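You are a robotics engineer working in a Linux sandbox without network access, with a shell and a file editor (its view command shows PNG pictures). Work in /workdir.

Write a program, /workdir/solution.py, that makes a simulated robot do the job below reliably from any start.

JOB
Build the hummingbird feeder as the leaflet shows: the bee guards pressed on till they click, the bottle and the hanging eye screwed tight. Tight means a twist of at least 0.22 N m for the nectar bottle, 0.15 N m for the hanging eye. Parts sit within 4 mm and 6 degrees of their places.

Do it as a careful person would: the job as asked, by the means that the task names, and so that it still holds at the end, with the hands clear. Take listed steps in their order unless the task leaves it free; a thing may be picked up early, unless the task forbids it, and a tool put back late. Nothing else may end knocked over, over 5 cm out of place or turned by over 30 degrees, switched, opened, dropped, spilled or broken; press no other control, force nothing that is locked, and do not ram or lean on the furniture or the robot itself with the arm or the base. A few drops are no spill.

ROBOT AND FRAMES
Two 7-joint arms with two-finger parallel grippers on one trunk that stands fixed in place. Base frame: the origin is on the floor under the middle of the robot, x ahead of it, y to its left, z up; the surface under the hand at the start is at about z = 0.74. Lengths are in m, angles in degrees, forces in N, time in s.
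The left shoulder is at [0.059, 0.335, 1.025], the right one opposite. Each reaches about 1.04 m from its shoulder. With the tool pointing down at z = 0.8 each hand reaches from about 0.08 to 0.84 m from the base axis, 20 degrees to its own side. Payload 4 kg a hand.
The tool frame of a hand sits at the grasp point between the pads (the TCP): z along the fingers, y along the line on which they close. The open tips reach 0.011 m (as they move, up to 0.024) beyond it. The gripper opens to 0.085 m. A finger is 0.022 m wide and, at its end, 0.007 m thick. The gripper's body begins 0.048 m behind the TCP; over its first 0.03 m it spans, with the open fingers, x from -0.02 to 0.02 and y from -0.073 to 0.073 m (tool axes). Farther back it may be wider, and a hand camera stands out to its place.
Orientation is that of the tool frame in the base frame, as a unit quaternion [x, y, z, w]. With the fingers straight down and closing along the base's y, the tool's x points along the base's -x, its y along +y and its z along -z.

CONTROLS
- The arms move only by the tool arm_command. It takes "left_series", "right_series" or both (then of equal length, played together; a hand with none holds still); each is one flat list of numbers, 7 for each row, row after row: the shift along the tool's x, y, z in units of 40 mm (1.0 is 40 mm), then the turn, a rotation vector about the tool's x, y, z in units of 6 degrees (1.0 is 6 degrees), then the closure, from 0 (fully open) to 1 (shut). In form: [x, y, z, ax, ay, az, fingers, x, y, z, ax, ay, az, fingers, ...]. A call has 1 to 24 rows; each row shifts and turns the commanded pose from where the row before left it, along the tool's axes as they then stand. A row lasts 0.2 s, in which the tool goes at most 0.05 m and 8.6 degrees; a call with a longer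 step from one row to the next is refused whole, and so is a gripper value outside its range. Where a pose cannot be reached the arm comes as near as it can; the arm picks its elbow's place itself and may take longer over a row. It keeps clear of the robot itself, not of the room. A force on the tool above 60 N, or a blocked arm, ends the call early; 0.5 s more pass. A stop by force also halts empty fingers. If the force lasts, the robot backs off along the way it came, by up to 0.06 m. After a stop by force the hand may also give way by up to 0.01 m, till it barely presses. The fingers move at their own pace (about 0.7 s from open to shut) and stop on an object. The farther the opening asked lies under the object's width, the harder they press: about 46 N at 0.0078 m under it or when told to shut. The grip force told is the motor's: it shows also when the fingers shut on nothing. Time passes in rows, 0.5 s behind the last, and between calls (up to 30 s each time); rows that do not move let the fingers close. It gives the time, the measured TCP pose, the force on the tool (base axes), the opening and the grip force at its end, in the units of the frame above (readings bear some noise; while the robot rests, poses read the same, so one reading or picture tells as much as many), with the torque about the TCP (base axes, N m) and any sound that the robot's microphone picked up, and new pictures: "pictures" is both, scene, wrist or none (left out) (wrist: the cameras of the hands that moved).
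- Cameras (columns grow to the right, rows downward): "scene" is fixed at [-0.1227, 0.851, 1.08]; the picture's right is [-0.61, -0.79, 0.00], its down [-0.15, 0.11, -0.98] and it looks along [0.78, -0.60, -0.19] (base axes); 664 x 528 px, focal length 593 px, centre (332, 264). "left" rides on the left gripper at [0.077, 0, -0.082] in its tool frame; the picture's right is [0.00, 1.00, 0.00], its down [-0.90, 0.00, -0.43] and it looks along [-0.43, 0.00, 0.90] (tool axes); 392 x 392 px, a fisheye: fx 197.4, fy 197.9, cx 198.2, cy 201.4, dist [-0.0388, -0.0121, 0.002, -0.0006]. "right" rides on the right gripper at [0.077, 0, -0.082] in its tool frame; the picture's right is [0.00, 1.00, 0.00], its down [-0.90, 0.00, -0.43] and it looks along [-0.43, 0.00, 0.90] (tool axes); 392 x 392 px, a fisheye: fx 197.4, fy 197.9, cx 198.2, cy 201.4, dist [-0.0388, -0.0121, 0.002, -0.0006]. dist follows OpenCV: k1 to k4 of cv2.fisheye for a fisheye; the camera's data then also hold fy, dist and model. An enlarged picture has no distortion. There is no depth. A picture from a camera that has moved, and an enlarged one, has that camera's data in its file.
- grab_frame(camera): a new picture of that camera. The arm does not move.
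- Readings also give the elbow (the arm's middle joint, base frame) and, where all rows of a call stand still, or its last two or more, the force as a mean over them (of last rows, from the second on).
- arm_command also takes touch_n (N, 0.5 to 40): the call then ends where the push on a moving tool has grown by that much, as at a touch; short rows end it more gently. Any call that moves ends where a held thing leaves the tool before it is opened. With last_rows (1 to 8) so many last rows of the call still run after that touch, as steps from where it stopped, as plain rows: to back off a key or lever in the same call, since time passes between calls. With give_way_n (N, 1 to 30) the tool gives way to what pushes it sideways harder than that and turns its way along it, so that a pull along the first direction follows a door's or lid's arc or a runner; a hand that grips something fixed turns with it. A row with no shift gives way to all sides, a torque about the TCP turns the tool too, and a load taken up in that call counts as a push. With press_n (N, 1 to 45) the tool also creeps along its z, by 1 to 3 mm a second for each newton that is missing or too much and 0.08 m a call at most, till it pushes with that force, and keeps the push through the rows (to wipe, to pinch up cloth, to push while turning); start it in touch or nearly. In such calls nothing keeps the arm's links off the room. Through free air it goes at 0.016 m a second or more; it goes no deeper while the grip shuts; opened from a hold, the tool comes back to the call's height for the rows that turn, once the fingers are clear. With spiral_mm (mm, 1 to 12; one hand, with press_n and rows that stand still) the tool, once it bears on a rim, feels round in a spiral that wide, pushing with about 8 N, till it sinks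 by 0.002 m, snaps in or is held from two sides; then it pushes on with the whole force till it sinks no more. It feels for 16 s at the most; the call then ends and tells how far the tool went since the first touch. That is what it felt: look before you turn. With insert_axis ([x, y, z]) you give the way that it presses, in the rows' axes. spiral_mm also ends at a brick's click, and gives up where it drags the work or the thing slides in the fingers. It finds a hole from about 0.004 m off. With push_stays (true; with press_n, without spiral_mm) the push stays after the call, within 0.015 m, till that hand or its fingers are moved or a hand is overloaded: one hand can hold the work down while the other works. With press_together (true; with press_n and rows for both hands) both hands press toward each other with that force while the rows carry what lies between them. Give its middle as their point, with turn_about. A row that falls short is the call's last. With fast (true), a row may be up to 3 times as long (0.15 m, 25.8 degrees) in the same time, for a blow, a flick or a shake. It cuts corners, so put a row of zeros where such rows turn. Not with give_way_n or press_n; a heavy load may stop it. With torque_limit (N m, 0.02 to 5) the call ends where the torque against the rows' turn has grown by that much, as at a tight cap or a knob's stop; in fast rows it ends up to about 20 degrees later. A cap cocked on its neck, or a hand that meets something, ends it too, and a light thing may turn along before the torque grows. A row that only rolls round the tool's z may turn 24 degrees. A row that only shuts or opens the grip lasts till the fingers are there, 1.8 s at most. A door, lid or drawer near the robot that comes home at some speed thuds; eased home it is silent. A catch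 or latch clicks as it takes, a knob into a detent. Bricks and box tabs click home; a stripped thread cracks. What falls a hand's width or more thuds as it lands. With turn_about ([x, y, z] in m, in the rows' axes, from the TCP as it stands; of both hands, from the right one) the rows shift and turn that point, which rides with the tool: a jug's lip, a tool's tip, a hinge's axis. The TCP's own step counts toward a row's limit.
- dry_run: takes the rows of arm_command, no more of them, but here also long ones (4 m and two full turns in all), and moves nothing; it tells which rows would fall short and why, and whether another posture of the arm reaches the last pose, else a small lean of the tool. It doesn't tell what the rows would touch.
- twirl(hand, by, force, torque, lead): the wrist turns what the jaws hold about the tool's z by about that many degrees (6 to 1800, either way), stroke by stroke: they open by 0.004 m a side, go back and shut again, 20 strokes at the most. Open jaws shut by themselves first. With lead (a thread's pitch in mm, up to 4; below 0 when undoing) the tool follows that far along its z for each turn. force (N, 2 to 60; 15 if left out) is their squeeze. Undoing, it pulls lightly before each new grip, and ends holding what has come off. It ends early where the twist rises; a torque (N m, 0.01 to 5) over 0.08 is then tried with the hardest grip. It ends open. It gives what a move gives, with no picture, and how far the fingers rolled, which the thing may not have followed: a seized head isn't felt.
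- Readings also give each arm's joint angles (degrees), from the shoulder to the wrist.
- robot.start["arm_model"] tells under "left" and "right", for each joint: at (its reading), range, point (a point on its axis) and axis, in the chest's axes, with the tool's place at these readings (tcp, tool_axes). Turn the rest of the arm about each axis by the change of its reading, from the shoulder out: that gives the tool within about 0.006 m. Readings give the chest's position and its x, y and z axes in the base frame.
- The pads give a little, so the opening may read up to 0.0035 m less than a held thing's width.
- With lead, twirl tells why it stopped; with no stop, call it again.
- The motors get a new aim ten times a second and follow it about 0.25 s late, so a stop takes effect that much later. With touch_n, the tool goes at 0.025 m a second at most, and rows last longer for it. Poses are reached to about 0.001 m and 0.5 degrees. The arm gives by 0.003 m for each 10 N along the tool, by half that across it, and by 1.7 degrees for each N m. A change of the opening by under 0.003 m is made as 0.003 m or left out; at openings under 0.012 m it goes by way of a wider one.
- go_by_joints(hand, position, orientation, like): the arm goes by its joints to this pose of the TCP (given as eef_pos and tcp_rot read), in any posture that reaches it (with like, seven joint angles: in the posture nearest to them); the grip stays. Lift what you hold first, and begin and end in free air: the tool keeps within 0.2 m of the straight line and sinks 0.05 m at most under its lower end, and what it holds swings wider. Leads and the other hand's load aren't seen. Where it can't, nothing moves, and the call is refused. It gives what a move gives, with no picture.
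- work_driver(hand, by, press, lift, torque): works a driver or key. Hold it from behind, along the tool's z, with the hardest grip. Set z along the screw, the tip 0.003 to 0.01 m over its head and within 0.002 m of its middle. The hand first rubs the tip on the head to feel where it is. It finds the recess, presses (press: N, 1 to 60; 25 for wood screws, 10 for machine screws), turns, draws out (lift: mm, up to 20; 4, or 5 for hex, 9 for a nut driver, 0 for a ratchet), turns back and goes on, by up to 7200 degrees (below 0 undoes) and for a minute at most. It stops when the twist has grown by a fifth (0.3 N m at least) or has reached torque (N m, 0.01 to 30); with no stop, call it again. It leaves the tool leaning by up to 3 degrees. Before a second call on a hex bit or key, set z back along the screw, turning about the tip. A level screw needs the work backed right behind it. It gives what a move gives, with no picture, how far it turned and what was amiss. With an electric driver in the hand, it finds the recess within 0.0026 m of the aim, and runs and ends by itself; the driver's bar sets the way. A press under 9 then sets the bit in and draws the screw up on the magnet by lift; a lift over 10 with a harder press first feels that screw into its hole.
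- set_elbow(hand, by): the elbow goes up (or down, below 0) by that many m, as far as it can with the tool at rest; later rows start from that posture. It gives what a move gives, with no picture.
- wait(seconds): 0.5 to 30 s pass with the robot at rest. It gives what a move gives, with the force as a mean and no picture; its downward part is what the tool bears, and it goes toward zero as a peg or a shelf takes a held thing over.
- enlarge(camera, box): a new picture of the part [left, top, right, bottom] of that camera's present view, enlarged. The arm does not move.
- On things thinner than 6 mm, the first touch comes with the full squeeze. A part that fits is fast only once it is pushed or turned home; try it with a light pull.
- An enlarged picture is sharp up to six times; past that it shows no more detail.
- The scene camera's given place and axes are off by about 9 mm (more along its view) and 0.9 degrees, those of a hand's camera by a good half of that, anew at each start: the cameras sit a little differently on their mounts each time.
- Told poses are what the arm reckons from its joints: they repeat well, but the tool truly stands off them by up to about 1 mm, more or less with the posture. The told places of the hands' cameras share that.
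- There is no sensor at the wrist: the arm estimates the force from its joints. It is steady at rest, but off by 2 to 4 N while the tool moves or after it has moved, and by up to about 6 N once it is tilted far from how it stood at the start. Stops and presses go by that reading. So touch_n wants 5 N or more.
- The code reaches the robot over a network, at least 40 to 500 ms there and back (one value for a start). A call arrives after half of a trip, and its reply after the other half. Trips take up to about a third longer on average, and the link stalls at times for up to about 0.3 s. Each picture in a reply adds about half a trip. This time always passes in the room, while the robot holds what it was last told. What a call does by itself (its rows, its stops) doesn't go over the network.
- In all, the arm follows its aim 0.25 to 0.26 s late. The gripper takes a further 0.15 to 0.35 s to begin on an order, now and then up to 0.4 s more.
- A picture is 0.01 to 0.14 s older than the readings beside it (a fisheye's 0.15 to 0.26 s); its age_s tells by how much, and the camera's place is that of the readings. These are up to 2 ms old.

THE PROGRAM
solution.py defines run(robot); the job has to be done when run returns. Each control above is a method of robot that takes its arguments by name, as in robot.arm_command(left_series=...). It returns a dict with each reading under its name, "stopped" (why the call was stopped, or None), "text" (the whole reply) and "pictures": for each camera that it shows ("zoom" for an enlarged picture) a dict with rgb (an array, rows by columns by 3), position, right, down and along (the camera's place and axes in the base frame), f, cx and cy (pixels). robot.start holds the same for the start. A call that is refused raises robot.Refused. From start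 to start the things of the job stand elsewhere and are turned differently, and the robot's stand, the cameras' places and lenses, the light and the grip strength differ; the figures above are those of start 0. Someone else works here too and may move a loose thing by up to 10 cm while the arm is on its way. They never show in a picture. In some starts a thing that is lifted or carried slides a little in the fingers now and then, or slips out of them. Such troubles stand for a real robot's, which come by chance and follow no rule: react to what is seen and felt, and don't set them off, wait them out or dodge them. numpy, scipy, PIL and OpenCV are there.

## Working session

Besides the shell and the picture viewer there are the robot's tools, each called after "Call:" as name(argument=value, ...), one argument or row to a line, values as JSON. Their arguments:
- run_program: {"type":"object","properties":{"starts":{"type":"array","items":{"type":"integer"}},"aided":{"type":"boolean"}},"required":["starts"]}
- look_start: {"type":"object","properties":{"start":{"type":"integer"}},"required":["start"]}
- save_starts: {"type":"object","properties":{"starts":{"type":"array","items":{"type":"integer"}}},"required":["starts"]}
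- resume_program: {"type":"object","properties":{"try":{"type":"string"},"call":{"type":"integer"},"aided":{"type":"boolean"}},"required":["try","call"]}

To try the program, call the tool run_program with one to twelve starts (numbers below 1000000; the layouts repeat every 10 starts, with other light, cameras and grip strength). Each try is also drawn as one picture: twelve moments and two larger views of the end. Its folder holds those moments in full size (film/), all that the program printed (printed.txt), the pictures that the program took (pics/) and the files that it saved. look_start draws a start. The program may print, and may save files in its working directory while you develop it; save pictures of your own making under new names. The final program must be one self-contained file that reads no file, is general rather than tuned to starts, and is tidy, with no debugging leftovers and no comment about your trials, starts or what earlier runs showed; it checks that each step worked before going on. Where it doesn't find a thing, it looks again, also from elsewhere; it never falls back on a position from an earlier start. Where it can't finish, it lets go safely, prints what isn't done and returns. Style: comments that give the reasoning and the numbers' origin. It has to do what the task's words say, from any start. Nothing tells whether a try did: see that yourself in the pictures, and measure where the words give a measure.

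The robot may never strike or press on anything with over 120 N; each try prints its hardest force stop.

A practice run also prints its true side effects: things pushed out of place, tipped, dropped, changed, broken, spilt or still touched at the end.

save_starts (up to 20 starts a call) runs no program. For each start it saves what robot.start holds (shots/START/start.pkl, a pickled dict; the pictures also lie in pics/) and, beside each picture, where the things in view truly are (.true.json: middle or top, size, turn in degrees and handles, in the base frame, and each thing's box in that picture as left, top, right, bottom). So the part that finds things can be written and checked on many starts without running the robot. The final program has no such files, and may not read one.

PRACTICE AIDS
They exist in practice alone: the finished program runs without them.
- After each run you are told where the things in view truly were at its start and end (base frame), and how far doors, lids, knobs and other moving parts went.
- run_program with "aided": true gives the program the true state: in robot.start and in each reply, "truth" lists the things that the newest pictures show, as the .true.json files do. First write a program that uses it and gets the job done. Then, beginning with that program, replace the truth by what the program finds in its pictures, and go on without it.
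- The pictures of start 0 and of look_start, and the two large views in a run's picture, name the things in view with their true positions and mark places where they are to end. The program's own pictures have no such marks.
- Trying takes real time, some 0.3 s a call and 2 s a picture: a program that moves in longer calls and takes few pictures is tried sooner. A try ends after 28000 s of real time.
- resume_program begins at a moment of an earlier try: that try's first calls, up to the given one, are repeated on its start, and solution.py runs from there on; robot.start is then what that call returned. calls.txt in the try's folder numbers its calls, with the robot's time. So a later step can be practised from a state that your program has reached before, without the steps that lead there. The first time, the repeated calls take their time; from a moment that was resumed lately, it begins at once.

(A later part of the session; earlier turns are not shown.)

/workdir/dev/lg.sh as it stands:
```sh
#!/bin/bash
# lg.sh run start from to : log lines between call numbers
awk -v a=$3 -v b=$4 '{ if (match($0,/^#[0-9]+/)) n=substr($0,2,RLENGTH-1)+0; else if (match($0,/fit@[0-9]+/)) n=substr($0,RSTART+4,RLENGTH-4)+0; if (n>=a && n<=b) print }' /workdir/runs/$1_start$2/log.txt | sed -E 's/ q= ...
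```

Call:
run_program(
  starts=[70,71,72,73,74,75,76,77,78,79,80,81],
  aided=true,
)

```text
start 70: the program ran to its end; ended at 824 s after 548 calls; force stops 0; side effects: none; picture: runs/015_start70/film.png
truly, at the start (base frame, m): feeder base middle [0.72, 0.257, 0.767], turned 91.0 degrees; perch ring middle [0.74, 0.492, 0.747], turned -136.0 degrees; gasket middle [0.534, 0.274, 0.743], turned 100.0 degrees; feeder flower middle [0.585, 0.01, 0.747], turned 26.0 degrees; feeder flower middle [0.715, -0.046, 0.747], turned 58.0 degrees; feeder flower middle [0.66, -0.252, 0.747], turned 138.0 degrees; feeder flower middle [0.551, -0.096, 0.747], turned 89.0 degrees; feeder flower middle [0.691, -0.178, 0.747], turned -15.0 degrees; ant moat middle [0.706, 0.077, 0.75], turned -106.0 degrees; bee guard middle [0.521, -0.144, 0.747], turned -50.0 degrees; bee guard middle [0.511, 0.224, 0.747], turned 60.0 degrees; bee guard middle [0.817, -0.052, 0.747], turned 140.0 degrees; bee guard middle [0.763, -0.11, 0.747], turned 180.0 degrees; bee guard middle [0.497, 0.055, 0.747], turned -147.0 degrees; nectar bottle middle [0.58, 0.196, 0.769], turned -86.0 degrees; hanging eye middle [0.636, -0.055, 0.748], turned -54.0 degrees
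truly, at the end (base frame, m): feeder base middle [0.712, 0.258, 0.767], turned 29.0 degrees; perch ring middle [0.713, 0.257, 0.755], turned 100.0 degrees; feeder flower middle [0.681, 0.224, 0.777], turned -44.0 degrees; feeder flower middle [0.67, 0.277, 0.777], turned 29.0 degrees; feeder flower middle [0.734, 0.217, 0.777], turned 101.0 degrees; feeder flower middle [0.718, 0.303, 0.777], turned 29.0 degrees; feeder flower middle [0.758, 0.267, 0.777], turned 29.0 degrees; ant moat middle [0.712, 0.258, 0.901], turned -168.0 degrees; bee guard middle [0.734, 0.218, 0.792], turned -112.0 degrees; bee guard middle [0.671, 0.278, 0.792], turned -3.0 degrees; bee guard middle [0.681, 0.224, 0.792], turned 89.0 degrees; bee guard middle [0.718, 0.304, 0.792], turned 135.0 degrees; bee guard middle [0.758, 0.266, 0.792], turned 152.0 degrees; nectar bottle middle [0.712, 0.258, 0.848], turned -8.0 degrees; hanging eye middle [0.712, 0.258, 0.933], turned -104.0 degrees
The feeder is built.

start 71: the program ran to its end; ended at 1292 s after 828 calls; force stops 0; side effects: none; picture: runs/015_start71/film.png
truly, at the start (base frame, m): feeder base middle [0.626, 0.237, 0.767], turned -2.0 degrees; perch ring middle [0.687, 0.497, 0.747], turned 41.0 degrees; gasket middle [0.59, 0.118, 0.743], turned -75.0 degrees; feeder flower middle [0.703, 0.107, 0.747], turned -171.0 degrees; feeder flower middle [0.547, -0.004, 0.747], turned -20.0 degrees; feeder flower middle [0.615, -0.274, 0.747], turned 170.0 degrees; feeder flower middle [0.709, -0.27, 0.747], turned -161.0 degrees; feeder flower middle [0.563, -0.123, 0.747], turned 166.0 degrees; ant moat middle [0.703, -0.202, 0.75], turned -178.0 degrees; bee guard middle [0.641, -0.226, 0.747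], turned -74.0 degrees; bee guard middle [0.723, -0.077, 0.747], turned 175.0 degrees; bee guard middle [0.813, 0.177, 0.747], turned -59.0 degrees; bee guard middle [0.716, -0.139, 0.747], turned 88.0 degrees; bee guard middle [0.761, -0.083, 0.747], turned -113.0 degrees; nectar bottle middle [0.843, 0.014, 0.769], turned -118.0 degrees; hanging eye middle [0.611, 0.003, 0.748], turned 84.0 degrees
truly, at the end (base frame, m): feeder base middle [0.631, 0.237, 0.767], turned -53.0 degrees; perch ring middle [0.632, 0.237, 0.755], turned -52.0 degrees; gasket middle [0.631, 0.236, 0.773], turned -60.0 degrees; feeder flower middle [0.644, 0.281, 0.777], turned 164.0 degrees; feeder flower middle [0.593, 0.263, 0.777], turned -53.0 degrees; feeder flower middle [0.595, 0.209, 0.777], turned -125.0 degrees; feeder flower middle [0.677, 0.238, 0.777], turned 91.0 degrees; feeder flower middle [0.647, 0.194, 0.777], turned 164.0 degrees; ant moat middle [0.632, 0.237, 0.901], turned 175.0 degrees; bee guard middle [0.594, 0.263, 0.792], turned -117.0 degrees; bee guard middle [0.677, 0.238, 0.792], turned 104.0 degrees; bee guard middle [0.647, 0.194, 0.792], turned -129.0 degrees; bee guard middle [0.595, 0.209, 0.792], turned 42.0 degrees; bee guard middle [0.645, 0.281, 0.792], turned -172.0 degrees; nectar bottle middle [0.631, 0.237, 0.848], turned 55.0 degrees; hanging eye middle [0.631, 0.237, 0.933], turned -89.0 degrees
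feeder base: the left camera could not be checked
gasket: no gasket is to be seen
gasket: no gasket is to be seen
nectar bottle: stopped in row 16 (left hand): the held thing left the tool; the commanded pose is now the measured one
hanging eye: stopped in row 5 (right hand): the held thing left the tool; the commanded pose is now the measured one
The feeder is built.

start 72: the program ran to its end; ended at 767 s after 569 calls; force stops 0; side effects: none; picture: runs/015_start72/film.png
truly, at the start (base frame, m): feeder base middle [0.749, 0.257, 0.767], turned 78.0 degrees; perch ring middle [0.663, 0.594, 0.747], turned -72.0 degrees; gasket middle [0.531, 0.283, 0.743], turned 111.0 degrees; feeder flower middle [0.618, -0.018, 0.747], turned -31.0 degrees; feeder flower middle [0.668, 0.135, 0.747], turned -19.0 degrees; feeder flower middle [0.54, -0.031, 0.747], turned -40.0 degrees; feeder flower middle [0.892, 0.005, 0.747], turned -42.0 degrees; feeder flower middle [0.672, -0.077, 0.747], turned 163.0 degrees; ant moat middle [0.73, -0.224, 0.75], turned -21.0 degrees; bee guard middle [0.503, 0.147, 0.747], turned 48.0 degrees; bee guard middle [0.541, 0.144, 0.747], turned -100.0 degrees; bee guard middle [0.726, -0.067, 0.747], turned -117.0 degrees; bee guard middle [0.792, 0.054, 0.747], turned 92.0 degrees; bee guard middle [0.583, -0.212, 0.747], turned -7.0 degrees; nectar bottle middle [0.607, 0.267, 0.769], turned -86.0 degrees; hanging eye middle [0.637, -0.259, 0.748], turned 25.0 degrees
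truly, at the end (base frame, m): feeder base middle [0.71, 0.266, 0.767], turned 15.0 degrees; perch ring middle [0.709, 0.268, 0.755], turned -127.0 degrees; gasket middle [0.71, 0.266, 0.773], turned 102.0 degrees; feeder flower middle [0.727, 0.309, 0.777], turned -56.0 degrees; feeder flower middle [0.671, 0.242, 0.777], turned -54.0 degrees; feeder flower middle [0.675, 0.296, 0.777], turned -61.0 degrees; feeder flower middle [0.756, 0.263, 0.777], turned 160.0 degrees; feeder flower middle [0.722, 0.222, 0.777], turned 153.0 degrees; ant moat middle [0.709, 0.267, 0.901], turned -50.0 degrees; bee guard middle [0.671, 0.242, 0.792], turned -19.0 degrees; bee guard middle [0.722, 0.222, 0.792], turned -176.0 degrees; bee guard middle [0.756, 0.263, 0.792], turned -176.0 degrees; bee guard middle [0.727, 0.309, 0.792], turned 16.0 degrees; bee guard middle [0.675, 0.296, 0.792], turned -37.0 degrees; nectar bottle middle [0.71, 0.266, 0.848], turned 34.0 degrees; hanging eye middle [0.71, 0.266, 0.933], turned -18.0 degrees
The feeder is built.

start 73: the program ran to its end; ended at 1033 s after 633 calls; force stops 0; side effects: none; picture: runs/015_start73/film.png
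truly, at the start (base frame, m): feeder base middle [0.748, 0.214, 0.767], turned 87.0 degrees; perch ring middle [0.608, 0.479, 0.747], turned 81.0 degrees; gasket middle [0.595, 0.206, 0.743], turned 160.0 degrees; feeder flower middle [0.562, 0.268, 0.747], turned -116.0 degrees; feeder flower middle [0.739, -0.105, 0.747], turned 84.0 degrees; feeder flower middle [0.635, 0.1, 0.747], turned 102.0 degrees; feeder flower middle [0.518, -0.289, 0.747], turned -133.0 degrees; feeder flower middle [0.795, -0.204, 0.747], turned -172.0 degrees; ant moat middle [0.562, 0.09, 0.75], turned -48.0 degrees; bee guard middle [0.476, 0.326, 0.747], turned -58.0 degrees; bee guard middle [0.529, -0.105, 0.747], turned 63.0 degrees; bee guard middle [0.729, -0.156, 0.747], turned 90.0 degrees; bee guard middle [0.604, -0.186, 0.747], turned 173.0 degrees; bee guard middle [0.6, -0.254, 0.747], turned 95.0 degrees; nectar bottle middle [0.769, 0.032, 0.769], turned 71.0 degrees; hanging eye middle [0.672, -0.126, 0.748], turned 82.0 degrees
truly, at the end (base frame, m): feeder base middle [0.703, 0.227, 0.767], turned 25.0 degrees; perch ring middle [0.702, 0.228, 0.755], turned -120.0 degrees; gasket middle [0.702, 0.228, 0.773], turned 41.0 degrees; feeder flower middle [0.722, 0.186, 0.777], turned 168.0 degrees; feeder flower middle [0.748, 0.233, 0.777], turned -47.0 degrees; feeder flower middle [0.711, 0.272, 0.777], turned 96.0 degrees; feeder flower middle [0.662, 0.25, 0.777], turned -120.0 degrees; feeder flower middle [0.669, 0.196, 0.777], turned 96.0 degrees; ant moat middle [0.703, 0.227, 0.901], turned -99.0 degrees; bee guard middle [0.669, 0.196, 0.792], turned -116.0 degrees; bee guard middle [0.748, 0.233, 0.792], turned -1.0 degrees; bee guard middle [0.662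, 0.249, 0.792], turned 17.0 degrees; bee guard middle [0.722, 0.186, 0.792], turned 122.0 degrees; bee guard middle [0.711, 0.272, 0.792], turned 60.0 degrees; nectar bottle middle [0.703, 0.227, 0.848], turned -25.0 degrees; hanging eye middle [0.703, 0.227, 0.933], turned 86.0 degrees
The feeder is built.

start 74: the program ran to its end; ended at 771 s after 584 calls; force stops 0; side effects: none; picture: runs/015_start74/film.png
truly, at the start (base frame, m): feeder base middle [0.756, 0.242, 0.767], turned 43.0 degrees; perch ring middle [0.704, 0.548, 0.747], turned -25.0 degrees; gasket middle [0.503, 0.443, 0.743], turned 20.0 degrees; feeder flower middle [0.518, -0.117, 0.747], turned -110.0 degrees; feeder flower middle [0.535, 0.248, 0.747], turned -134.0 degrees; feeder flower middle [0.746, 0.083, 0.747], turned -112.0 degrees; feeder flower middle [0.609, 0.059, 0.747], turned 142.0 degrees; feeder flower middle [0.689, 0.009, 0.747], turned 64.0 degrees; ant moat middle [0.652, -0.075, 0.75], turned -63.0 degrees; bee guard middle [0.596, 0.227, 0.747], turned 136.0 degrees; bee guard middle [0.688, 0.078, 0.747], turned 162.0 degrees; bee guard middle [0.719, -0.069, 0.747], turned 5.0 degrees; bee guard middle [0.865, -0.049, 0.747], turned -87.0 degrees; bee guard middle [0.787, -0.055, 0.747], turned 29.0 degrees; nectar bottle middle [0.484, 0.154, 0.769], turned 6.0 degrees; hanging eye middle [0.545, 0.025, 0.748], turned 69.0 degrees
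truly, at the end (base frame, m): feeder base middle [0.705, 0.248, 0.767], turned -44.0 degrees; perch ring middle [0.703, 0.249, 0.755], turned -116.0 degrees; gasket middle [0.705, 0.248, 0.773], turned -74.0 degrees; feeder flower middle [0.664, 0.267, 0.777], turned -116.0 degrees; feeder flower middle [0.75, 0.256, 0.777], turned 99.0 degrees; feeder flower middle [0.727, 0.207, 0.777], turned -116.0 degrees; feeder flower middle [0.673, 0.214, 0.777], turned 27.0 degrees; feeder flower middle [0.711, 0.293, 0.777], turned 28.0 degrees; ant moat middle [0.704, 0.248, 0.901], turned -125.0 degrees; bee guard middle [0.727, 0.207, 0.792], turned 105.0 degrees; bee guard middle [0.75, 0.256, 0.792], turned 100.0 degrees; bee guard middle [0.711, 0.293, 0.792], turned -58.0 degrees; bee guard middle [0.673, 0.215, 0.792], turned -137.0 degrees; bee guard middle [0.663, 0.268, 0.792], turned -33.0 degrees; nectar bottle middle [0.705, 0.248, 0.848], turned -143.0 degrees; hanging eye middle [0.705, 0.248, 0.933], turned 89.0 degrees
bee guard: the bee guard is not where it was seen
The feeder is built.

start 75: the program ran to its end; ended at 1003 s after 956 calls; force stops 0; side effects: none; picture: runs/015_start75/film.png
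truly, at the start (base frame, m): feeder base middle [0.686, 0.282, 0.767], turned -66.0 degrees; perch ring middle [0.702, 0.534, 0.747], turned -28.0 degrees; gasket middle [0.533, 0.35, 0.743], turned -172.0 degrees; feeder flower middle [0.537, 0.187, 0.747], turned -174.0 degrees; feeder flower middle [0.505, 0.28, 0.747], turned 6.0 degrees; feeder flower middle [0.569, -0.253, 0.747], turned -72.0 degrees; feeder flower middle [0.684, -0.283, 0.747], turned -26.0 degrees; feeder flower middle [0.574, 0.073, 0.747], turned -89.0 degrees; ant moat middle [0.543, -0.153, 0.75], turned 108.0 degrees; bee guard middle [0.798, 0.122, 0.747], turned 131.0 degrees; bee guard middle [0.601, -0.093, 0.747], turned 39.0 degrees; bee guard middle [0.674, -0.015, 0.747], turned 41.0 degrees; bee guard middle [0.725, -0.126, 0.747], turned 147.0 degrees; bee guard middle [0.508, -0.299, 0.747], turned -51.0 degrees; nectar bottle middle [0.693, 0.093, 0.769], turned -33.0 degrees; hanging eye middle [0.831, -0.112, 0.748], turned 10.0 degrees
truly, at the end (base frame, m): feeder base middle [0.705, 0.277, 0.767], turned -127.0 degrees; perch ring middle [0.706, 0.277, 0.755], turned -127.0 degrees; gasket middle [0.705, 0.278, 0.773], turned 125.0 degrees; feeder flower middle [0.751, 0.276, 0.777], turned 161.0 degrees; feeder flower middle [0.719, 0.32, 0.777], turned -56.0 degrees; feeder flower middle [0.718, 0.233, 0.777], turned -126.0 degrees; feeder flower middle [0.668, 0.305, 0.777], turned -55.0 degrees; feeder flower middle [0.667, 0.251, 0.777], turned 18.0 degrees; ant moat middle [0.705, 0.277, 0.901], turned 106.0 degrees; bee guard middle [0.667, 0.251, 0.792], turned 107.0 degrees; bee guard middle [0.718, 0.233, 0.792], turned -34.0 degrees; bee guard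 middle [0.751, 0.276, 0.792], turned -32.0 degrees; bee guard middle [0.668, 0.305, 0.792], turned 103.0 degrees; bee guard middle [0.72, 0.32, 0.792], turned -35.0 degrees; nectar bottle middle [0.705, 0.277, 0.848], turned 33.0 degrees; hanging eye middle [0.705, 0.277, 0.933], turned -105.0 degrees
flower: no flower is to be seen
flower: no flower is to be seen
flower: no flower is to be seen
flower: no flower is to be seen
flower: no flower is to be seen
The feeder is built.

start 76: the program ran to its end; ended at 317 s after 260 calls; force stops 0; side effects: hf gasket on the floor; picture: runs/015_start76/film.png
truly, at the start (base frame, m): feeder base middle [0.672, 0.134, 0.767], turned 6.0 degrees; perch ring middle [0.702, 0.499, 0.747], turned 91.0 degrees; gasket middle [0.546, 0.281, 0.743], turned 102.0 degrees; feeder flower middle [0.532, -0.21, 0.747], turned 173.0 degrees; feeder flower middle [0.627, -0.385, 0.747], turned -6.0 degrees; feeder flower middle [0.769, -0.172, 0.747], turned -109.0 degrees; feeder flower middle [0.553, -0.312, 0.747], turned 106.0 degrees; feeder flower middle [0.933, -0.194, 0.747], turned -164.0 degrees; ant moat middle [0.537, 0.053, 0.75], turned -64.0 degrees; bee guard middle [0.705, -0.228, 0.747], turned -26.0 degrees; bee guard middle [0.561, -0.136, 0.747], turned -78.0 degrees; bee guard middle [0.693, 0.021, 0.747], turned -164.0 degrees; bee guard middle [0.657, -0.014, 0.747], turned -151.0 degrees; bee guard middle [0.658, -0.233, 0.747], turned 136.0 degrees; nectar bottle middle [0.528, -0.04, 0.769], turned -174.0 degrees; hanging eye middle [0.751, -0.073, 0.748], turned 42.0 degrees
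truly, at the end (base frame, m): feeder base middle [0.672, 0.134, 0.767], turned 6.0 degrees; perch ring middle [0.672, 0.133, 0.755], turned 5.0 degrees; gasket middle [-0.335, 0.477, 0.02], turned -19.0 degrees; feeder flower middle [0.532, -0.21, 0.747], turned 173.0 degrees; feeder flower middle [0.627, -0.385, 0.747], turned -6.0 degrees; feeder flower middle [0.769, -0.172, 0.747], turned -109.0 degrees; feeder flower middle [0.553, -0.312, 0.747], turned 106.0 degrees; feeder flower middle [0.933, -0.194, 0.747], turned -164.0 degrees; ant moat middle [0.537, 0.053, 0.75], turned -64.0 degrees; bee guard middle [0.705, -0.228, 0.747], turned -26.0 degrees; bee guard middle [0.561, -0.136, 0.747], turned -78.0 degrees; bee guard middle [0.693, 0.021, 0.747], turned -164.0 degrees; bee guard middle [0.657, -0.014, 0.747], turned -151.0 degrees; bee guard middle [0.658, -0.233, 0.747], turned 136.0 degrees; nectar bottle middle [0.528, -0.04, 0.769], turned -174.0 degrees; hanging eye middle [0.751, -0.073, 0.748], turned 42.0 degrees
gasket: the left hand finds no way
gasket: the left hand finds no way
gasket: the left hand finds no way
gasket: the left hand finds no way
gasket: the left hand finds no way
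gasket: the left hand finds no way
gasket: the left hand finds no way
gasket: the left hand finds no way
gasket: stopped in row 11 (left hand): the held thing left the tool; the commanded pose is now the measured one
Not done: gasket, flower, bee guard, nectar bottle, ant moat, hanging eye

start 77: the program ran to its end; ended at 1022 s after 689 calls; force stops 0; side effects: none; picture: runs/015_start77/film.png
truly, at the start (base frame, m): feeder base middle [0.749, 0.142, 0.767], turned 24.0 degrees; perch ring middle [0.686, 0.417, 0.747], turned -15.0 degrees; gasket middle [0.57, 0.148, 0.743], turned -119.0 degrees; feeder flower middle [0.602, 0.064, 0.747], turned 132.0 degrees; feeder flower middle [0.53, 0.071, 0.747], turned 110.0 degrees; feeder flower middle [0.823, 0.0, 0.747], turned -113.0 degrees; feeder flower middle [0.65, -0.276, 0.747], turned -7.0 degrees; feeder flower middle [0.591, -0.18, 0.747], turned -65.0 degrees; ant moat middle [0.659, -0.1, 0.75], turned 74.0 degrees; bee guard middle [0.595, 0.245, 0.747], turned -83.0 degrees; bee guard middle [0.581, -0.033, 0.747], turned 135.0 degrees; bee guard middle [0.546, -0.077, 0.747], turned -171.0 degrees; bee guard middle [0.72, -0.078, 0.747], turned 132.0 degrees; bee guard middle [0.656, -0.201, 0.747], turned -143.0 degrees; nectar bottle middle [0.764, -0.29, 0.769], turned 107.0 degrees; hanging eye middle [0.718, -0.001, 0.748], turned 26.0 degrees
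truly, at the end (base frame, m): feeder base middle [0.683, 0.151, 0.767], turned -44.0 degrees; perch ring middle [0.683, 0.15, 0.755], turned -42.0 degrees; gasket middle [0.684, 0.152, 0.773], turned -136.0 degrees; feeder flower middle [0.651, 0.118, 0.777], turned 29.0 degrees; feeder flower middle [0.705, 0.111, 0.777], turned 101.0 degrees; feeder flower middle [0.642, 0.171, 0.777], turned -115.0 degrees; feeder flower middle [0.728, 0.16, 0.777], turned -116.0 degrees; feeder flower middle [0.689, 0.197, 0.777], turned -116.0 degrees; ant moat middle [0.683, 0.151, 0.901], turned 10.0 degrees; bee guard middle [0.705, 0.111, 0.792], turned -140.0 degrees; bee guard middle [0.728, 0.159, 0.792], turned 73.0 degrees; bee guard middle [0.69, 0.197, 0.792], turned 157.0 degrees; bee guard middle [0.642, 0.171, 0.792], turned 58.0 degrees; bee guard middle [0.651, 0.118, 0.792], turned 171.0 degrees; nectar bottle middle [0.683, 0.151, 0.848], turned -167.0 degrees; hanging eye middle [0.683, 0.151, 0.933], turned 169.0 degrees
hanging eye: stopped in row 7 (left hand): the held thing left the tool; the commanded pose is now the measured one
The feeder is built.

start 78: the program ran to its end; ended at 837 s after 649 calls; force stops 0; side effects: none; picture: runs/015_start78/film.png
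truly, at the start (base frame, m): feeder base middle [0.714, 0.18, 0.767], turned -113.0 degrees; perch ring middle [0.716, 0.415, 0.747], turned -4.0 degrees; gasket middle [0.554, 0.389, 0.743], turned 96.0 degrees; feeder flower middle [0.762, -0.165, 0.747], turned 100.0 degrees; feeder flower middle [0.568, 0.052, 0.747], turned 164.0 degrees; feeder flower middle [0.541, 0.12, 0.747], turned 1.0 degrees; feeder flower middle [0.875, -0.25, 0.747], turned -42.0 degrees; feeder flower middle [0.654, -0.413, 0.747], turned -107.0 degrees; ant moat middle [0.583, -0.165, 0.75], turned 41.0 degrees; bee guard middle [0.717, -0.246, 0.747], turned -147.0 degrees; bee guard middle [0.637, -0.261, 0.747], turned 65.0 degrees; bee guard middle [0.814, -0.325, 0.747], turned 173.0 degrees; bee guard middle [0.505, -0.21, 0.747], turned 69.0 degrees; bee guard middle [0.56, -0.297, 0.747], turned 92.0 degrees; nectar bottle middle [0.751, -0.004, 0.769], turned -42.0 degrees; hanging eye middle [0.689, -0.167, 0.748], turned -79.0 degrees
truly, at the end (base frame, m): feeder base middle [0.696, 0.176, 0.767], turned 156.0 degrees; perch ring middle [0.697, 0.177, 0.755], turned -130.0 degrees; feeder flower middle [0.706, 0.132, 0.777], turned 85.0 degrees; feeder flower middle [0.656, 0.152, 0.777], turned 85.0 degrees; feeder flower middle [0.714, 0.218, 0.777], turned -132.0 degrees; feeder flower middle [0.741, 0.172, 0.777], turned -132.0 degrees; feeder flower middle [0.661, 0.207, 0.777], turned -132.0 degrees; ant moat middle [0.696, 0.176, 0.901], turned 5.0 degrees; bee guard middle [0.662, 0.206, 0.792], turned 144.0 degrees; bee guard middle [0.656, 0.153, 0.792], turned 95.0 degrees; bee guard middle [0.706, 0.131, 0.792], turned 21.0 degrees; bee guard middle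 [0.742, 0.172, 0.792], turned 60.0 degrees; nectar bottle middle [0.696, 0.176, 0.848], turned -74.0 degrees; hanging eye middle [0.696, 0.176, 0.933], turned -70.0 degrees
flower: the flower is not where it was seen
The feeder is built.

start 79: the program ran to its end; ended at 625 s after 513 calls; force stops 0; side effects: hf hanger is still touched; picture: runs/015_start79/film.png
truly, at the start (base frame, m): feeder base middle [0.69, 0.2, 0.767], turned -90.0 degrees; perch ring middle [0.743, 0.448, 0.747], turned 51.0 degrees; gasket middle [0.53, 0.447, 0.743], turned -104.0 degrees; feeder flower middle [0.522, 0.115, 0.747], turned -104.0 degrees; feeder flower middle [0.57, -0.306, 0.747], turned 89.0 degrees; feeder flower middle [0.848, -0.001, 0.747], turned -114.0 degrees; feeder flower middle [0.693, -0.205, 0.747], turned -10.0 degrees; feeder flower middle [0.566, -0.074, 0.747], turned 84.0 degrees; ant moat middle [0.528, 0.202, 0.75], turned 23.0 degrees; bee guard middle [0.663, -0.094, 0.747], turned 50.0 degrees; bee guard middle [0.826, 0.151, 0.747], turned -96.0 degrees; bee guard middle [0.589, 0.047, 0.747], turned 92.0 degrees; bee guard middle [0.566, 0.087, 0.747], turned -174.0 degrees; bee guard middle [0.576, 0.002, 0.747], turned -103.0 degrees; nectar bottle middle [0.726, 0.041, 0.769], turned 20.0 degrees; hanging eye middle [0.506, -0.038, 0.748], turned 137.0 degrees
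truly, at the end (base frame, m): feeder base middle [0.705, 0.198, 0.767], turned -123.0 degrees; perch ring middle [0.704, 0.197, 0.755], turned 20.0 degrees; gasket middle [0.705, 0.198, 0.773], turned -166.0 degrees; feeder flower middle [0.666, 0.222, 0.777], turned -123.0 degrees; feeder flower middle [0.716, 0.242, 0.777], turned 21.0 degrees; feeder flower middle [0.75, 0.2, 0.777], turned 166.0 degrees; feeder flower middle [0.669, 0.168, 0.777], turned 20.0 degrees; feeder flower middle [0.721, 0.155, 0.777], turned 21.0 degrees; ant moat middle [0.705, 0.199, 0.901], turned 0.0 degrees; bee guard middle [0.721, 0.155, 0.792], turned -20.0 degrees; bee guard middle [0.669, 0.169, 0.792], turned -158.0 degrees; bee guard middle [0.751, 0.2, 0.792], turned 23.0 degrees; bee guard middle [0.666, 0.223, 0.792], turned 146.0 degrees; bee guard middle [0.717, 0.242, 0.792], turned -124.0 degrees; nectar bottle middle [0.705, 0.198, 0.848], turned 0.0 degrees; hanging eye middle [0.401, 0.561, 0.98], turned 20.0 degrees
gasket: stopped in row 1 (left hand): the held thing left the tool; the commanded pose is now the measured one
hanging eye: go_by_joints was refused: it found no way there; nothing moved
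Not done: hanging eye

start 80: the program ran to its end; ended at 1070 s after 589 calls; force stops 0; side effects: none; picture: runs/015_start80/film.png
truly, at the start (base frame, m): feeder base middle [0.72, 0.257, 0.767], turned 91.0 degrees; perch ring middle [0.74, 0.492, 0.747], turned -136.0 degrees; gasket middle [0.534, 0.274, 0.743], turned 100.0 degrees; feeder flower middle [0.585, 0.01, 0.747], turned 26.0 degrees; feeder flower middle [0.715, -0.046, 0.747], turned 58.0 degrees; feeder flower middle [0.66, -0.252, 0.747], turned 138.0 degrees; feeder flower middle [0.551, -0.096, 0.747], turned 89.0 degrees; feeder flower middle [0.691, -0.178, 0.747], turned -15.0 degrees; ant moat middle [0.706, 0.077, 0.75], turned -106.0 degrees; bee guard middle [0.521, -0.144, 0.747], turned -50.0 degrees; bee guard middle [0.511, 0.224, 0.747], turned 60.0 degrees; bee guard middle [0.817, -0.052, 0.747], turned 140.0 degrees; bee guard middle [0.763, -0.11, 0.747], turned 180.0 degrees; bee guard middle [0.497, 0.055, 0.747], turned -147.0 degrees; nectar bottle middle [0.58, 0.196, 0.769], turned -86.0 degrees; hanging eye middle [0.636, -0.055, 0.748], turned -54.0 degrees
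truly, at the end (base frame, m): feeder base middle [0.699, 0.259, 0.767], turned 91.0 degrees; perch ring middle [0.7, 0.259, 0.755], turned 164.0 degrees; gasket middle [0.699, 0.259, 0.773], turned 156.0 degrees; feeder flower middle [0.712, 0.302, 0.777], turned 91.0 degrees; feeder flower middle [0.663, 0.231, 0.777], turned 91.0 degrees; feeder flower middle [0.662, 0.285, 0.777], turned 163.0 degrees; feeder flower middle [0.714, 0.215, 0.777], turned 92.0 degrees; feeder flower middle [0.745, 0.26, 0.777], turned 19.0 degrees; ant moat middle [0.706, 0.077, 0.75], turned -106.0 degrees; bee guard middle [0.745, 0.26, 0.792], turned -48.0 degrees; bee guard middle [0.661, 0.285, 0.792], turned 62.0 degrees; bee guard middle [0.662, 0.231, 0.792], turned 158.0 degrees; bee guard middle [0.712, 0.303, 0.792], turned -160.0 degrees; bee guard middle [0.497, 0.055, 0.747], turned -147.0 degrees; nectar bottle middle [0.566, 0.665, 0.812], turned -61.0 degrees; hanging eye middle [0.626, 0.455, 0.763], turned -120.0 degrees
flower: the fingers missed the flower
bee guard: it cannot be brought to the feeder
bee guard: it cannot be brought to the feeder
bee guard: a part that is in the way cannot be moved
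bee guard: a part that is in the way cannot be moved
bee guard: a part that is in the way cannot be moved
bee guard: a part that is in the way cannot be moved
bee guard: a part that is in the way cannot be moved
bee guard: a part that is in the way cannot be moved
bee guard: a part that is in the way cannot be moved
Not done: bee guard, nectar bottle, ant moat, hanging eye

start 81: the program ran to its end; ended at 116 s after 89 calls; force stops 0; side effects: none; picture: runs/015_start81/film.png
truly, at the start (base frame, m): feeder base middle [0.626, 0.237, 0.767], turned -2.0 degrees; perch ring middle [0.687, 0.497, 0.747], turned 41.0 degrees; gasket middle [0.59, 0.118, 0.743], turned -75.0 degrees; feeder flower middle [0.703, 0.107, 0.747], turned -171.0 degrees; feeder flower middle [0.547, -0.004, 0.747], turned -20.0 degrees; feeder flower middle [0.615, -0.274, 0.747], turned 170.0 degrees; feeder flower middle [0.709, -0.27, 0.747], turned -161.0 degrees; feeder flower middle [0.563, -0.123, 0.747], turned 166.0 degrees; ant moat middle [0.703, -0.202, 0.75], turned -178.0 degrees; bee guard middle [0.641, -0.226, 0.747], turned -74.0 degrees; bee guard middle [0.723, -0.077, 0.747], turned 175.0 degrees; bee guard middle [0.813, 0.177, 0.747], turned -59.0 degrees; bee guard middle [0.716, -0.139, 0.747], turned 88.0 degrees; bee guard middle [0.761, -0.083, 0.747], turned -113.0 degrees; nectar bottle middle [0.843, 0.014, 0.769], turned -118.0 degrees; hanging eye middle [0.611, 0.003, 0.748], turned 84.0 degrees
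truly, at the end (base frame, m): feeder base middle [0.626, 0.237, 0.767], turned -2.0 degrees; perch ring middle [0.687, 0.497, 0.747], turned 41.0 degrees; gasket middle [0.59, 0.118, 0.743], turned -75.0 degrees; feeder flower middle [0.703, 0.107, 0.747], turned -171.0 degrees; feeder flower middle [0.547, -0.004, 0.747], turned -20.0 degrees; feeder flower middle [0.615, -0.274, 0.747], turned 170.0 degrees; feeder flower middle [0.709, -0.27, 0.747], turned -161.0 degrees; feeder flower middle [0.563, -0.123, 0.747], turned 166.0 degrees; ant moat middle [0.703, -0.202, 0.75], turned -178.0 degrees; bee guard middle [0.641, -0.226, 0.747], turned -74.0 degrees; bee guard middle [0.723, -0.077, 0.747], turned 175.0 degrees; bee guard middle [0.813, 0.177, 0.747], turned -59.0 degrees; bee guard middle [0.716, -0.139, 0.747], turned 88.0 degrees; bee guard middle [0.761, -0.083, 0.747], turned -113.0 degrees; nectar bottle middle [0.843, 0.014, 0.769], turned -118.0 degrees; hanging eye middle [0.611, 0.003, 0.748], turned 84.0 degrees
perch ring: a part that is in the way cannot be moved
perch ring: a part that is in the way cannot be moved
perch ring: a part that is in the way cannot be moved
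perch ring: a part that is in the way cannot be moved
perch ring: a part that is in the way cannot be moved
perch ring: a part that is in the way cannot be moved
perch ring: a part that is in the way cannot be moved
perch ring: a part that is in the way cannot be moved
perch ring: a part that is in the way cannot be moved
Not done: perch ring, gasket, flower, bee guard, nectar bottle, ant moat, hanging eye
```

```bash
cd /workdir; for s in 71 74 75 76 77 78 79 80 81; do echo "-- $s"; awk '/^#[0-9]+/{n=$1} /^!!!/{print n,$0}' runs/015_start$s/log.txt | cut -c1-110 | head -7; done; echo; grep -E "PARTS|plan|MOUNT" runs/015_start81/log.txt | head -8 | cut -c1-330; dev/lg.sh 015 81 45 75 190
```

```text
-- 71
#30 !!! [54] feeder base: the left camera could not be checked
#163 !!! [224] gasket: no gasket is to be seen
#231 !!! [300] gasket: no gasket is to be seen
#566 !!! [806] nectar bottle: stopped in row 16 (left hand): the held thing left the tool; the commanded pose 
#685 !!! [1015] hanging eye: stopped in row 5 (right hand): the held thing left the tool; the commanded pose i
#828 !!! [1292] The feeder is built.
-- 74
#317 !!! [373] bee guard: the bee guard is not where it was seen
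#584 !!! [771] The feeder is built.
-- 75
#263 !!! [272] flower: no flower is to be seen
#331 !!! [319] flower: no flower is to be seen
#399 !!! [365] flower: no flower is to be seen
#467 !!! [412] flower: no flower is to be seen
#535 !!! [461] flower: no flower is to be seen
#956 !!! [1003] The feeder is built.
-- 76
#84 !!! [108] gasket: the left hand finds no way
#105 !!! [134] gasket: the left hand finds no way
#126 !!! [159] gasket: the left hand finds no way
#147 !!! [182] gasket: the left hand finds no way
#168 !!! [208] gasket: the left hand finds no way
#189 !!! [232] gasket: the left hand finds no way
#211 !!! [259] gasket: the left hand finds no way
-- 77
#543 !!! [793] hanging eye: stopped in row 7 (left hand): the held thing left the tool; the commanded pose is 
#689 !!! [1022] The feeder is built.
-- 78
#166 !!! [187] flower: the flower is not where it was seen
#649 !!! [837] The feeder is built.
-- 79
#93 !!! [124] gasket: stopped in row 1 (left hand): the held thing left the tool; the commanded pose is now th
#494 !!! [616] hanging eye: go_by_joints was refused: it found no way there; nothing moved
#508 !!! [625] Not done: hanging eye
-- 80
#187 !!! [312] flower: the fingers missed the flower
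#420 !!! [705] bee guard: it cannot be brought to the feeder
#500 !!! [866] bee guard: it cannot be brought to the feeder
#559 !!! [997] bee guard: a part that is in the way cannot be moved
#561 !!! [1006] bee guard: a part that is in the way cannot be moved
#565 !!! [1016] bee guard: a part that is in the way cannot be moved
#569 !!! [1025] bee guard: a part that is in the way cannot be moved
-- 81
#48 !!! [71] perch ring: a part that is in the way cannot be moved
#51 !!! [79] perch ring: a part that is in the way cannot be moved
#55 !!! [82] perch ring: a part that is in the way cannot be moved
#61 !!! [89] perch ring: a part that is in the way cannot be moved
#65 !!! [93] perch ring: a part that is in the way cannot be moved
#69 !!! [98] perch ring: a part that is in the way cannot be moved
#73 !!! [101] perch ring: a part that is in the way cannot be moved

   MOUNT right -6.25,1.17,2.86,0.10,0.35,0.24
   MOUNT left 4.49,-0.85,-3.99,0.63,-0.35,-0.91
   PARTS 11 rin(683,499) gas(593,119) gua(813,184) flo(706,112) gua(718,-135) flo(565,-123) moa(702,-202) gua(641,-227) flo(709,-270) flo(617,-277/180)
   PARTS 11 rin(683,499) gas(593,119) gua(813,184) flo(706,112) gua(718,-135) flo(565,-123) moa(702,-202) gua(641,-227) flo(709,-270) flo(617,-277/180)
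   PARTS 11 rin(683,499) gas(593,119) gua(813,184) flo(706,112) gua(718,-135) flo(565,-123) moa(702,-202) gua(641,-227) flo(709,-270) flo(617,-277/180)
   PARTS 11 rin(683,499) gas(593,119) gua(813,184) flo(706,112) gua(718,-135) flo(565,-123) moa(702,-202) gua(641,-227) flo(709,-270) flo(617,-277/180)
   PARTS 11 rin(683,499) gas(593,119) gua(813,184) flo(706,112) gua(718,-135) flo(565,-123) moa(702,-202) gua(641,-227) flo(709,-270) flo(609,-273)
   PARTS 11 rin(683,499) gas(593,119) gua(813,184) flo(706,112) gua(718,-135) flo(565,-123) moa(702,-202) gua(641,-227) flo(709,-270) flo(609,-273)
#45 [69] begin>survey>calibrate>go>glide l n=3 p=537.7,-15.4,799.8 yaw=55 tilt=0.0 F=1.0,-0.9,-0.2 Tz=0.19 w=85.2 gf=0  
#48 [71] begin>survey>calibrate>go>glide l n=6 p=510.2,66.7,908.8 yaw=55 tilt=0.1 F=0.8,-1.1,-0.8 Tz=0.22 w=85.2 gf=0  
   fit@46 calibrate FLOWER s=0.94 n=160 c=546.2,-7.8,743.8 lean=0 yaw=-38.2 moved=1.6,-2.6,-3.2 TRUE d=-0.8,-3.8,-3.2 z=0.747 tilt=0 dyaw=-0
   fit@49 calibrate FLOWER s=0.92 n=163 c=545.8,-6.9,746.5 lean=0 yaw=-38.2 moved=1.3,-1.8,-0.5 TRUE d=-1.2,-2.9,-0.5 z=0.747 tilt=0 dyaw=-0
   fit@46 calibrate FLOWER s=0.93 n=161 c=546.2,-7.8,743.8 lean=0 yaw=-38.2 moved=0.0,0.0,0.0 TRUE d=-0.8,-3.8,-3.2 z=0.747 tilt=0 dyaw=-0
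   fit@49 calibrate FLOWER s=0.94 n=166 c=545.8,-6.9,746.6 lean=0 yaw=-38.2 moved=0.0,0.0,0.1 TRUE d=-1.2,-2.9,-0.4 z=0.747 tilt=0 dyaw=-0
   fit@46 calibrate FLOWER s=0.92 n=157 c=546.9,-4.5,747.0 lean=0 yaw=-36.9 moved=0.1,-0.0,0.0 TRUE d=-0.1,-0.5,0.0 z=0.747 tilt=0 dyaw=1
   fit@49 calibrate FLOWER s=0.92 n=163 c=546.7,-4.5,747.0 lean=0 yaw=-36.8 moved=-0.1,0.0,0.0 TRUE d=-0.3,-0.5,0.0 z=0.747 tilt=0 dyaw=1
   fit@46 calibrate FLOWER s=0.92 n=158 c=546.9,-4.5,747.0 lean=0 yaw=-37.0 moved=0.1,-0.0,0.0 TRUE d=-0.1,-0.5,0.0 z=0.747 tilt=0 dyaw=1
   fit@49 calibrate FLOWER s=0.92 n=162 c=546.7,-4.5,747.0 lean=0 yaw=-36.8 moved=-0.1,0.0,0.0 TRUE d=-0.3,-0.5,0.0 z=0.747 tilt=0 dyaw=1
   fit@46 calibrate FLOWER s=0.93 n=157 c=546.9,-4.5,747.0 lean=0 yaw=-37.0 moved=0.1,-0.0,0.0 TRUE d=-0.1,-0.5,0.0 z=0.747 tilt=0 dyaw=1
   fit@49 calibrate FLOWER s=0.92 n=163 c=546.7,-4.5,747.0 lean=0 yaw=-36.9 moved=-0.1,0.0,0.0 TRUE d=-0.3,-0.5,0.0 z=0.747 tilt=0 dyaw=1
   MOUNT left 4.49,-0.85,-3.99,0.63,-0.35,-0.91
   PARTS 11 rin(683,499) gas(593,119) gua(813,184) flo(706,112) gua(718,-135) flo(565,-123) moa(702,-202) gua(641,-227) flo(709,-270) flo(617,-277/180)
=== fit_ring after call 49 at 71 s
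!!! [71] perch ring: a part that is in the way cannot be moved
#51 [79] recover>overlook>GO l n=19 p=522.8,33.1,997.9 yaw=-71 tilt=5.1 F=1.4,-0.7,-1.2 Tz=0.11 w=85.2 gf=0  
   PARTS 11 rin(683,499) gas(593,119) gua(813,184) flo(706,112) gua(718,-135) flo(565,-123) moa(702,-202) gua(641,-227) flo(709,-270) flo(617,-277/180)
=== fit_ring after call 53 at 79 s
!!! [79] perch ring: a part that is in the way cannot be moved
#55 [82] recover>overlook>GO l n=3 p=533.1,-1.2,1019.1 yaw=-73 tilt=4.4 F=0.7,0.1,-0.8 Tz=0.10 w=85.2 gf=0  
   PARTS 11 rin(683,499) gas(593,119) gua(813,184) flo(706,112) gua(718,-135) flo(565,-123) moa(702,-202) gua(641,-227) flo(709,-270) flo(617,-277/180)
=== fit_ring after call 57 at 82 s
!!! [82] perch ring: a part that is in the way cannot be moved
#59 [87] recover>overlook>travel>park>go>glide l n=16 p=399.9,560.5,997.2 yaw=20 tilt=-0.1 F=1.5,-1.8,-1.6 Tz=0.01 w=85.2 gf=0  
#61 [89] recover>overlook>GO r n=7 p=367.8,-563.6,932.3 yaw=6 tilt=24.8 F=-1.0,-0.2,1.6 Tz=-0.15 w=85.2 gf=0  
   PARTS 11 rin(683,499) gas(593,119) gua(813,184) flo(706,112) gua(718,-135) flo(565,-123) moa(702,-202) gua(641,-227) flo(709,-270) flo(617,-277/180)
=== fit_ring after call 63 at 89 s
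!!! [89] perch ring: a part that is in the way cannot be moved
#65 [93] recover>overlook>GO r n=5 p=403.3,-561.0,932.5 yaw=4 tilt=5.0 F=-2.0,-1.4,1.5 Tz=0.01 w=85.2 gf=0  
   PARTS 11 rin(683,499) gas(593,119) gua(813,184) flo(706,112) gua(718,-135) flo(565,-123) moa(702,-202) gua(641,-227) flo(709,-270) flo(609,-273)
=== fit_ring after call 67 at 93 s
!!! [93] perch ring: a part that is in the way cannot be moved
#69 [98] recover>overlook>GO r n=13 p=414.1,-594.8,931.6 yaw=-73 tilt=4.9 F=0.1,-1.4,1.7 Tz=-0.08 w=85.2 gf=0  
   PARTS 11 rin(683,499) gas(593,119) gua(813,184) flo(706,112) gua(718,-135) flo(565,-123) moa(702,-202) gua(641,-227) flo(709,-270) flo(609,-273)
=== fit_ring after call 71 at 98 s
!!! [98] perch ring: a part that is in the way cannot be moved
#73 [101] recover>overlook>GO r n=5 p=405.8,-563.0,932.1 yaw=-76 tilt=25.1 F=0.9,-1.8,1.7 Tz=-0.15 w=85.2 gf=0  
   PARTS 11 rin(683,499) gas(593,119) gua(813,184) flo(706,112) gua(718,-135) flo(565,-123) moa(702,-202) gua(641,-227) flo(709,-270) flo(609,-273)
=== fit_ring after call 75 at 101 s
!!! [101] perch ring: a part that is in the way cannot be moved
```

```bash
cd /workdir; awk '/=== fit_gasket/{f=1} f{print; if(++k>26) exit}' runs/015_start76/log.txt | sed -E 's/fit_[a-z]+>//; s/step>//; s/put_on>//; s/fetch>//; s/ T=[-0-9.,]+//' | cut -c1-420
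```

```text
=== fit_gasket after call 73 at 93 s
   plan l gasket at 546,281,743 style=(0, 0, 1) side=15 cost=2.33 -> seat 671,133,770
#75 [97] take>travel>go>glide l n=12 p=549.9,266.9,826.1 yaw=15 tilt=-0.3 F=-0.8,-1.8,0.1 w=20.1 gf=0 q=-0,40,-12,94,10,48,-30  
   fit@77 identify GASKET s=0.99 n=308 c=545.9,280.8,743.0 lean=0 yaw=0.0 moved=-0.1,0.1,0.0 TRUE d=-0.1,-0.2,0.0 z=0.743 tilt=0 dyaw=-12
   plan l gasket at 546,281,743 style=(0, 0, 1) side=15 cost=1.93 -> seat 671,133,770
#78 [101] take>close>feel l n=13 p=550.0,268.0,766.5 yaw=15 tilt=0.0 F=0.1,-1.7,1.0 w=20.1 gf=0 q=1,46,-9,96,11,39,-32  
#79 [104] take>close>grip l n=1 p=549.8,267.9,766.4 yaw=15 tilt=0.0 F=-0.2,-1.9,0.7 w=11.0 gf=42 q=1,46,-9,96,11,39,-32  
#80 line_up>travel>go>reaches DRY 'left hand would fall short: row 17, 18, 19 (row 17: joint 4, 6 at its end (1 is at the shoulder); short by 0.009 m and 4.0 degrees; another posture of the arm reaches the last pose)'
#82 [107] line_up>travel>go>glide l n=11 p=460.1,329.9,1050.0 yaw=0 tilt=10.1 F=-1.0,-0.2,-0.9 w=11.0 gf=42 q=-16,7,-18,100,2,64,-2  
#83 [108] line_up>travel>go>jump l n=0 p=460.2,329.8,1049.5 yaw=0 tilt=10.1 F=-1.0,-0.2,-0.9 w=11.0 gf=42 q=-16,7,-18,100,2,64,-2  
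#84 line_up>travel>go>reaches DRY 'left hand would fall short: row 19, 20, 21 (row 19: joint 4, 6 at its end (1 is at the shoulder); short by 0.008 m and 3.0 degrees; another posture of the arm reaches the last pose)'
!!! [108] gasket: the left hand finds no way
#86 [111] recover>free>set_down>travel>go>glide l n=12 p=612.6,327.6,781.6 yaw=-60 tilt=-0.1 F=0.0,-0.3,1.0 w=11.0 gf=42 q=-13,52,-24,82,24,51,42  
#87 [113] recover>free>set_down>feel l n=5 p=613.4,328.6,766.3 yaw=-60 tilt=0.0 F=-1.5,0.0,1.8 w=11.0 gf=41 q=-13,53,-23,82,24,50,42 TOUCH 
#88 [114] recover>free>set_down>let_go>relax l n=1 p=613.5,328.4,766.3 yaw=-60 tilt=0.0 F=-1.4,-0.1,1.6 w=11.0 gf=42 q=-13,53,-23,82,24,50,42  
#89 [115] recover>free>set_down>let_go>grip l n=1 p=613.6,329.4,766.3 yaw=-60 tilt=0.0 F=-1.7,-0.4,1.1 w=20.1 gf=0 q=-13,54,-23,82,24,50,42  
#90 [116] recover>free>set_down>let_go>glide l n=2 p=613.6,328.9,806.4 yaw=-60 tilt=0.1 F=0.5,-1.0,0.3 w=20.1 gf=0 q=-14,50,-25,81,23,54,43  
#92 [120] recover>overlook>travel>go>glide l n=16 p=488.8,352.7,932.4 yaw=39 tilt=4.6 F=0.9,-0.5,-0.8 w=20.1 gf=0 q=-1,21,0,104,4,52,-40  
   PARTS 13 gas(626,337) gua(561,-137) flo(933,-195) flo(769,-174) flo(531,-209) gua(705,-227) gua(658,-232) flo(628,-387/60) flo(552,-311) bot(527,-46/90) flo(452,242/60)
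=== fit_gasket after call 94 at 120 s
   plan l gasket at 626,337,743 style=(0, 0, 1) side=15 cost=2.78 -> seat 671,133,770
#96 [124] take>travel>go>glide l n=7 p=629.3,323.7,826.4 yaw=15 tilt=0.0 F=-0.9,-0.2,-0.4 w=20.1 gf=0 q=-3,48,-7,76,7,56,-21  
   fit@98 identify GASKET s=0.97 n=305 c=626.2,336.7,743.0 lean=0 yaw=0.0 moved=0.2,-0.8,0.0 TRUE d=0.2,-0.3,0.0 z=0.743 tilt=0 dyaw=-9
   plan l gasket at 626,337,743 style=(0, 0, 1) side=15 cost=1.99 -> seat 671,133,770
#99 [128] take>close>feel l n=13 p=629.5,323.0,766.3 yaw=15 tilt=0.1 F=-0.4,-0.3,1.2 w=20.1 gf=0 q=-3,53,-6,79,7,49,-21  
#100 [130] take>close>grip l n=1 p=629.6,323.0,767.2 yaw=15 tilt=-0.0 F=-0.8,1.3,2.5 w=10.3 gf=32 q=-3,52,-7,79,7,49,-20  
#101 line_up>travel>go>reaches DRY 'left hand would fall short: row 17, 18, 19 (row 17: joint 4 at its end (1 is at the shoulder); short by 0.014 m and 5.0 degrees; another posture of the arm reaches the last pose)'
```

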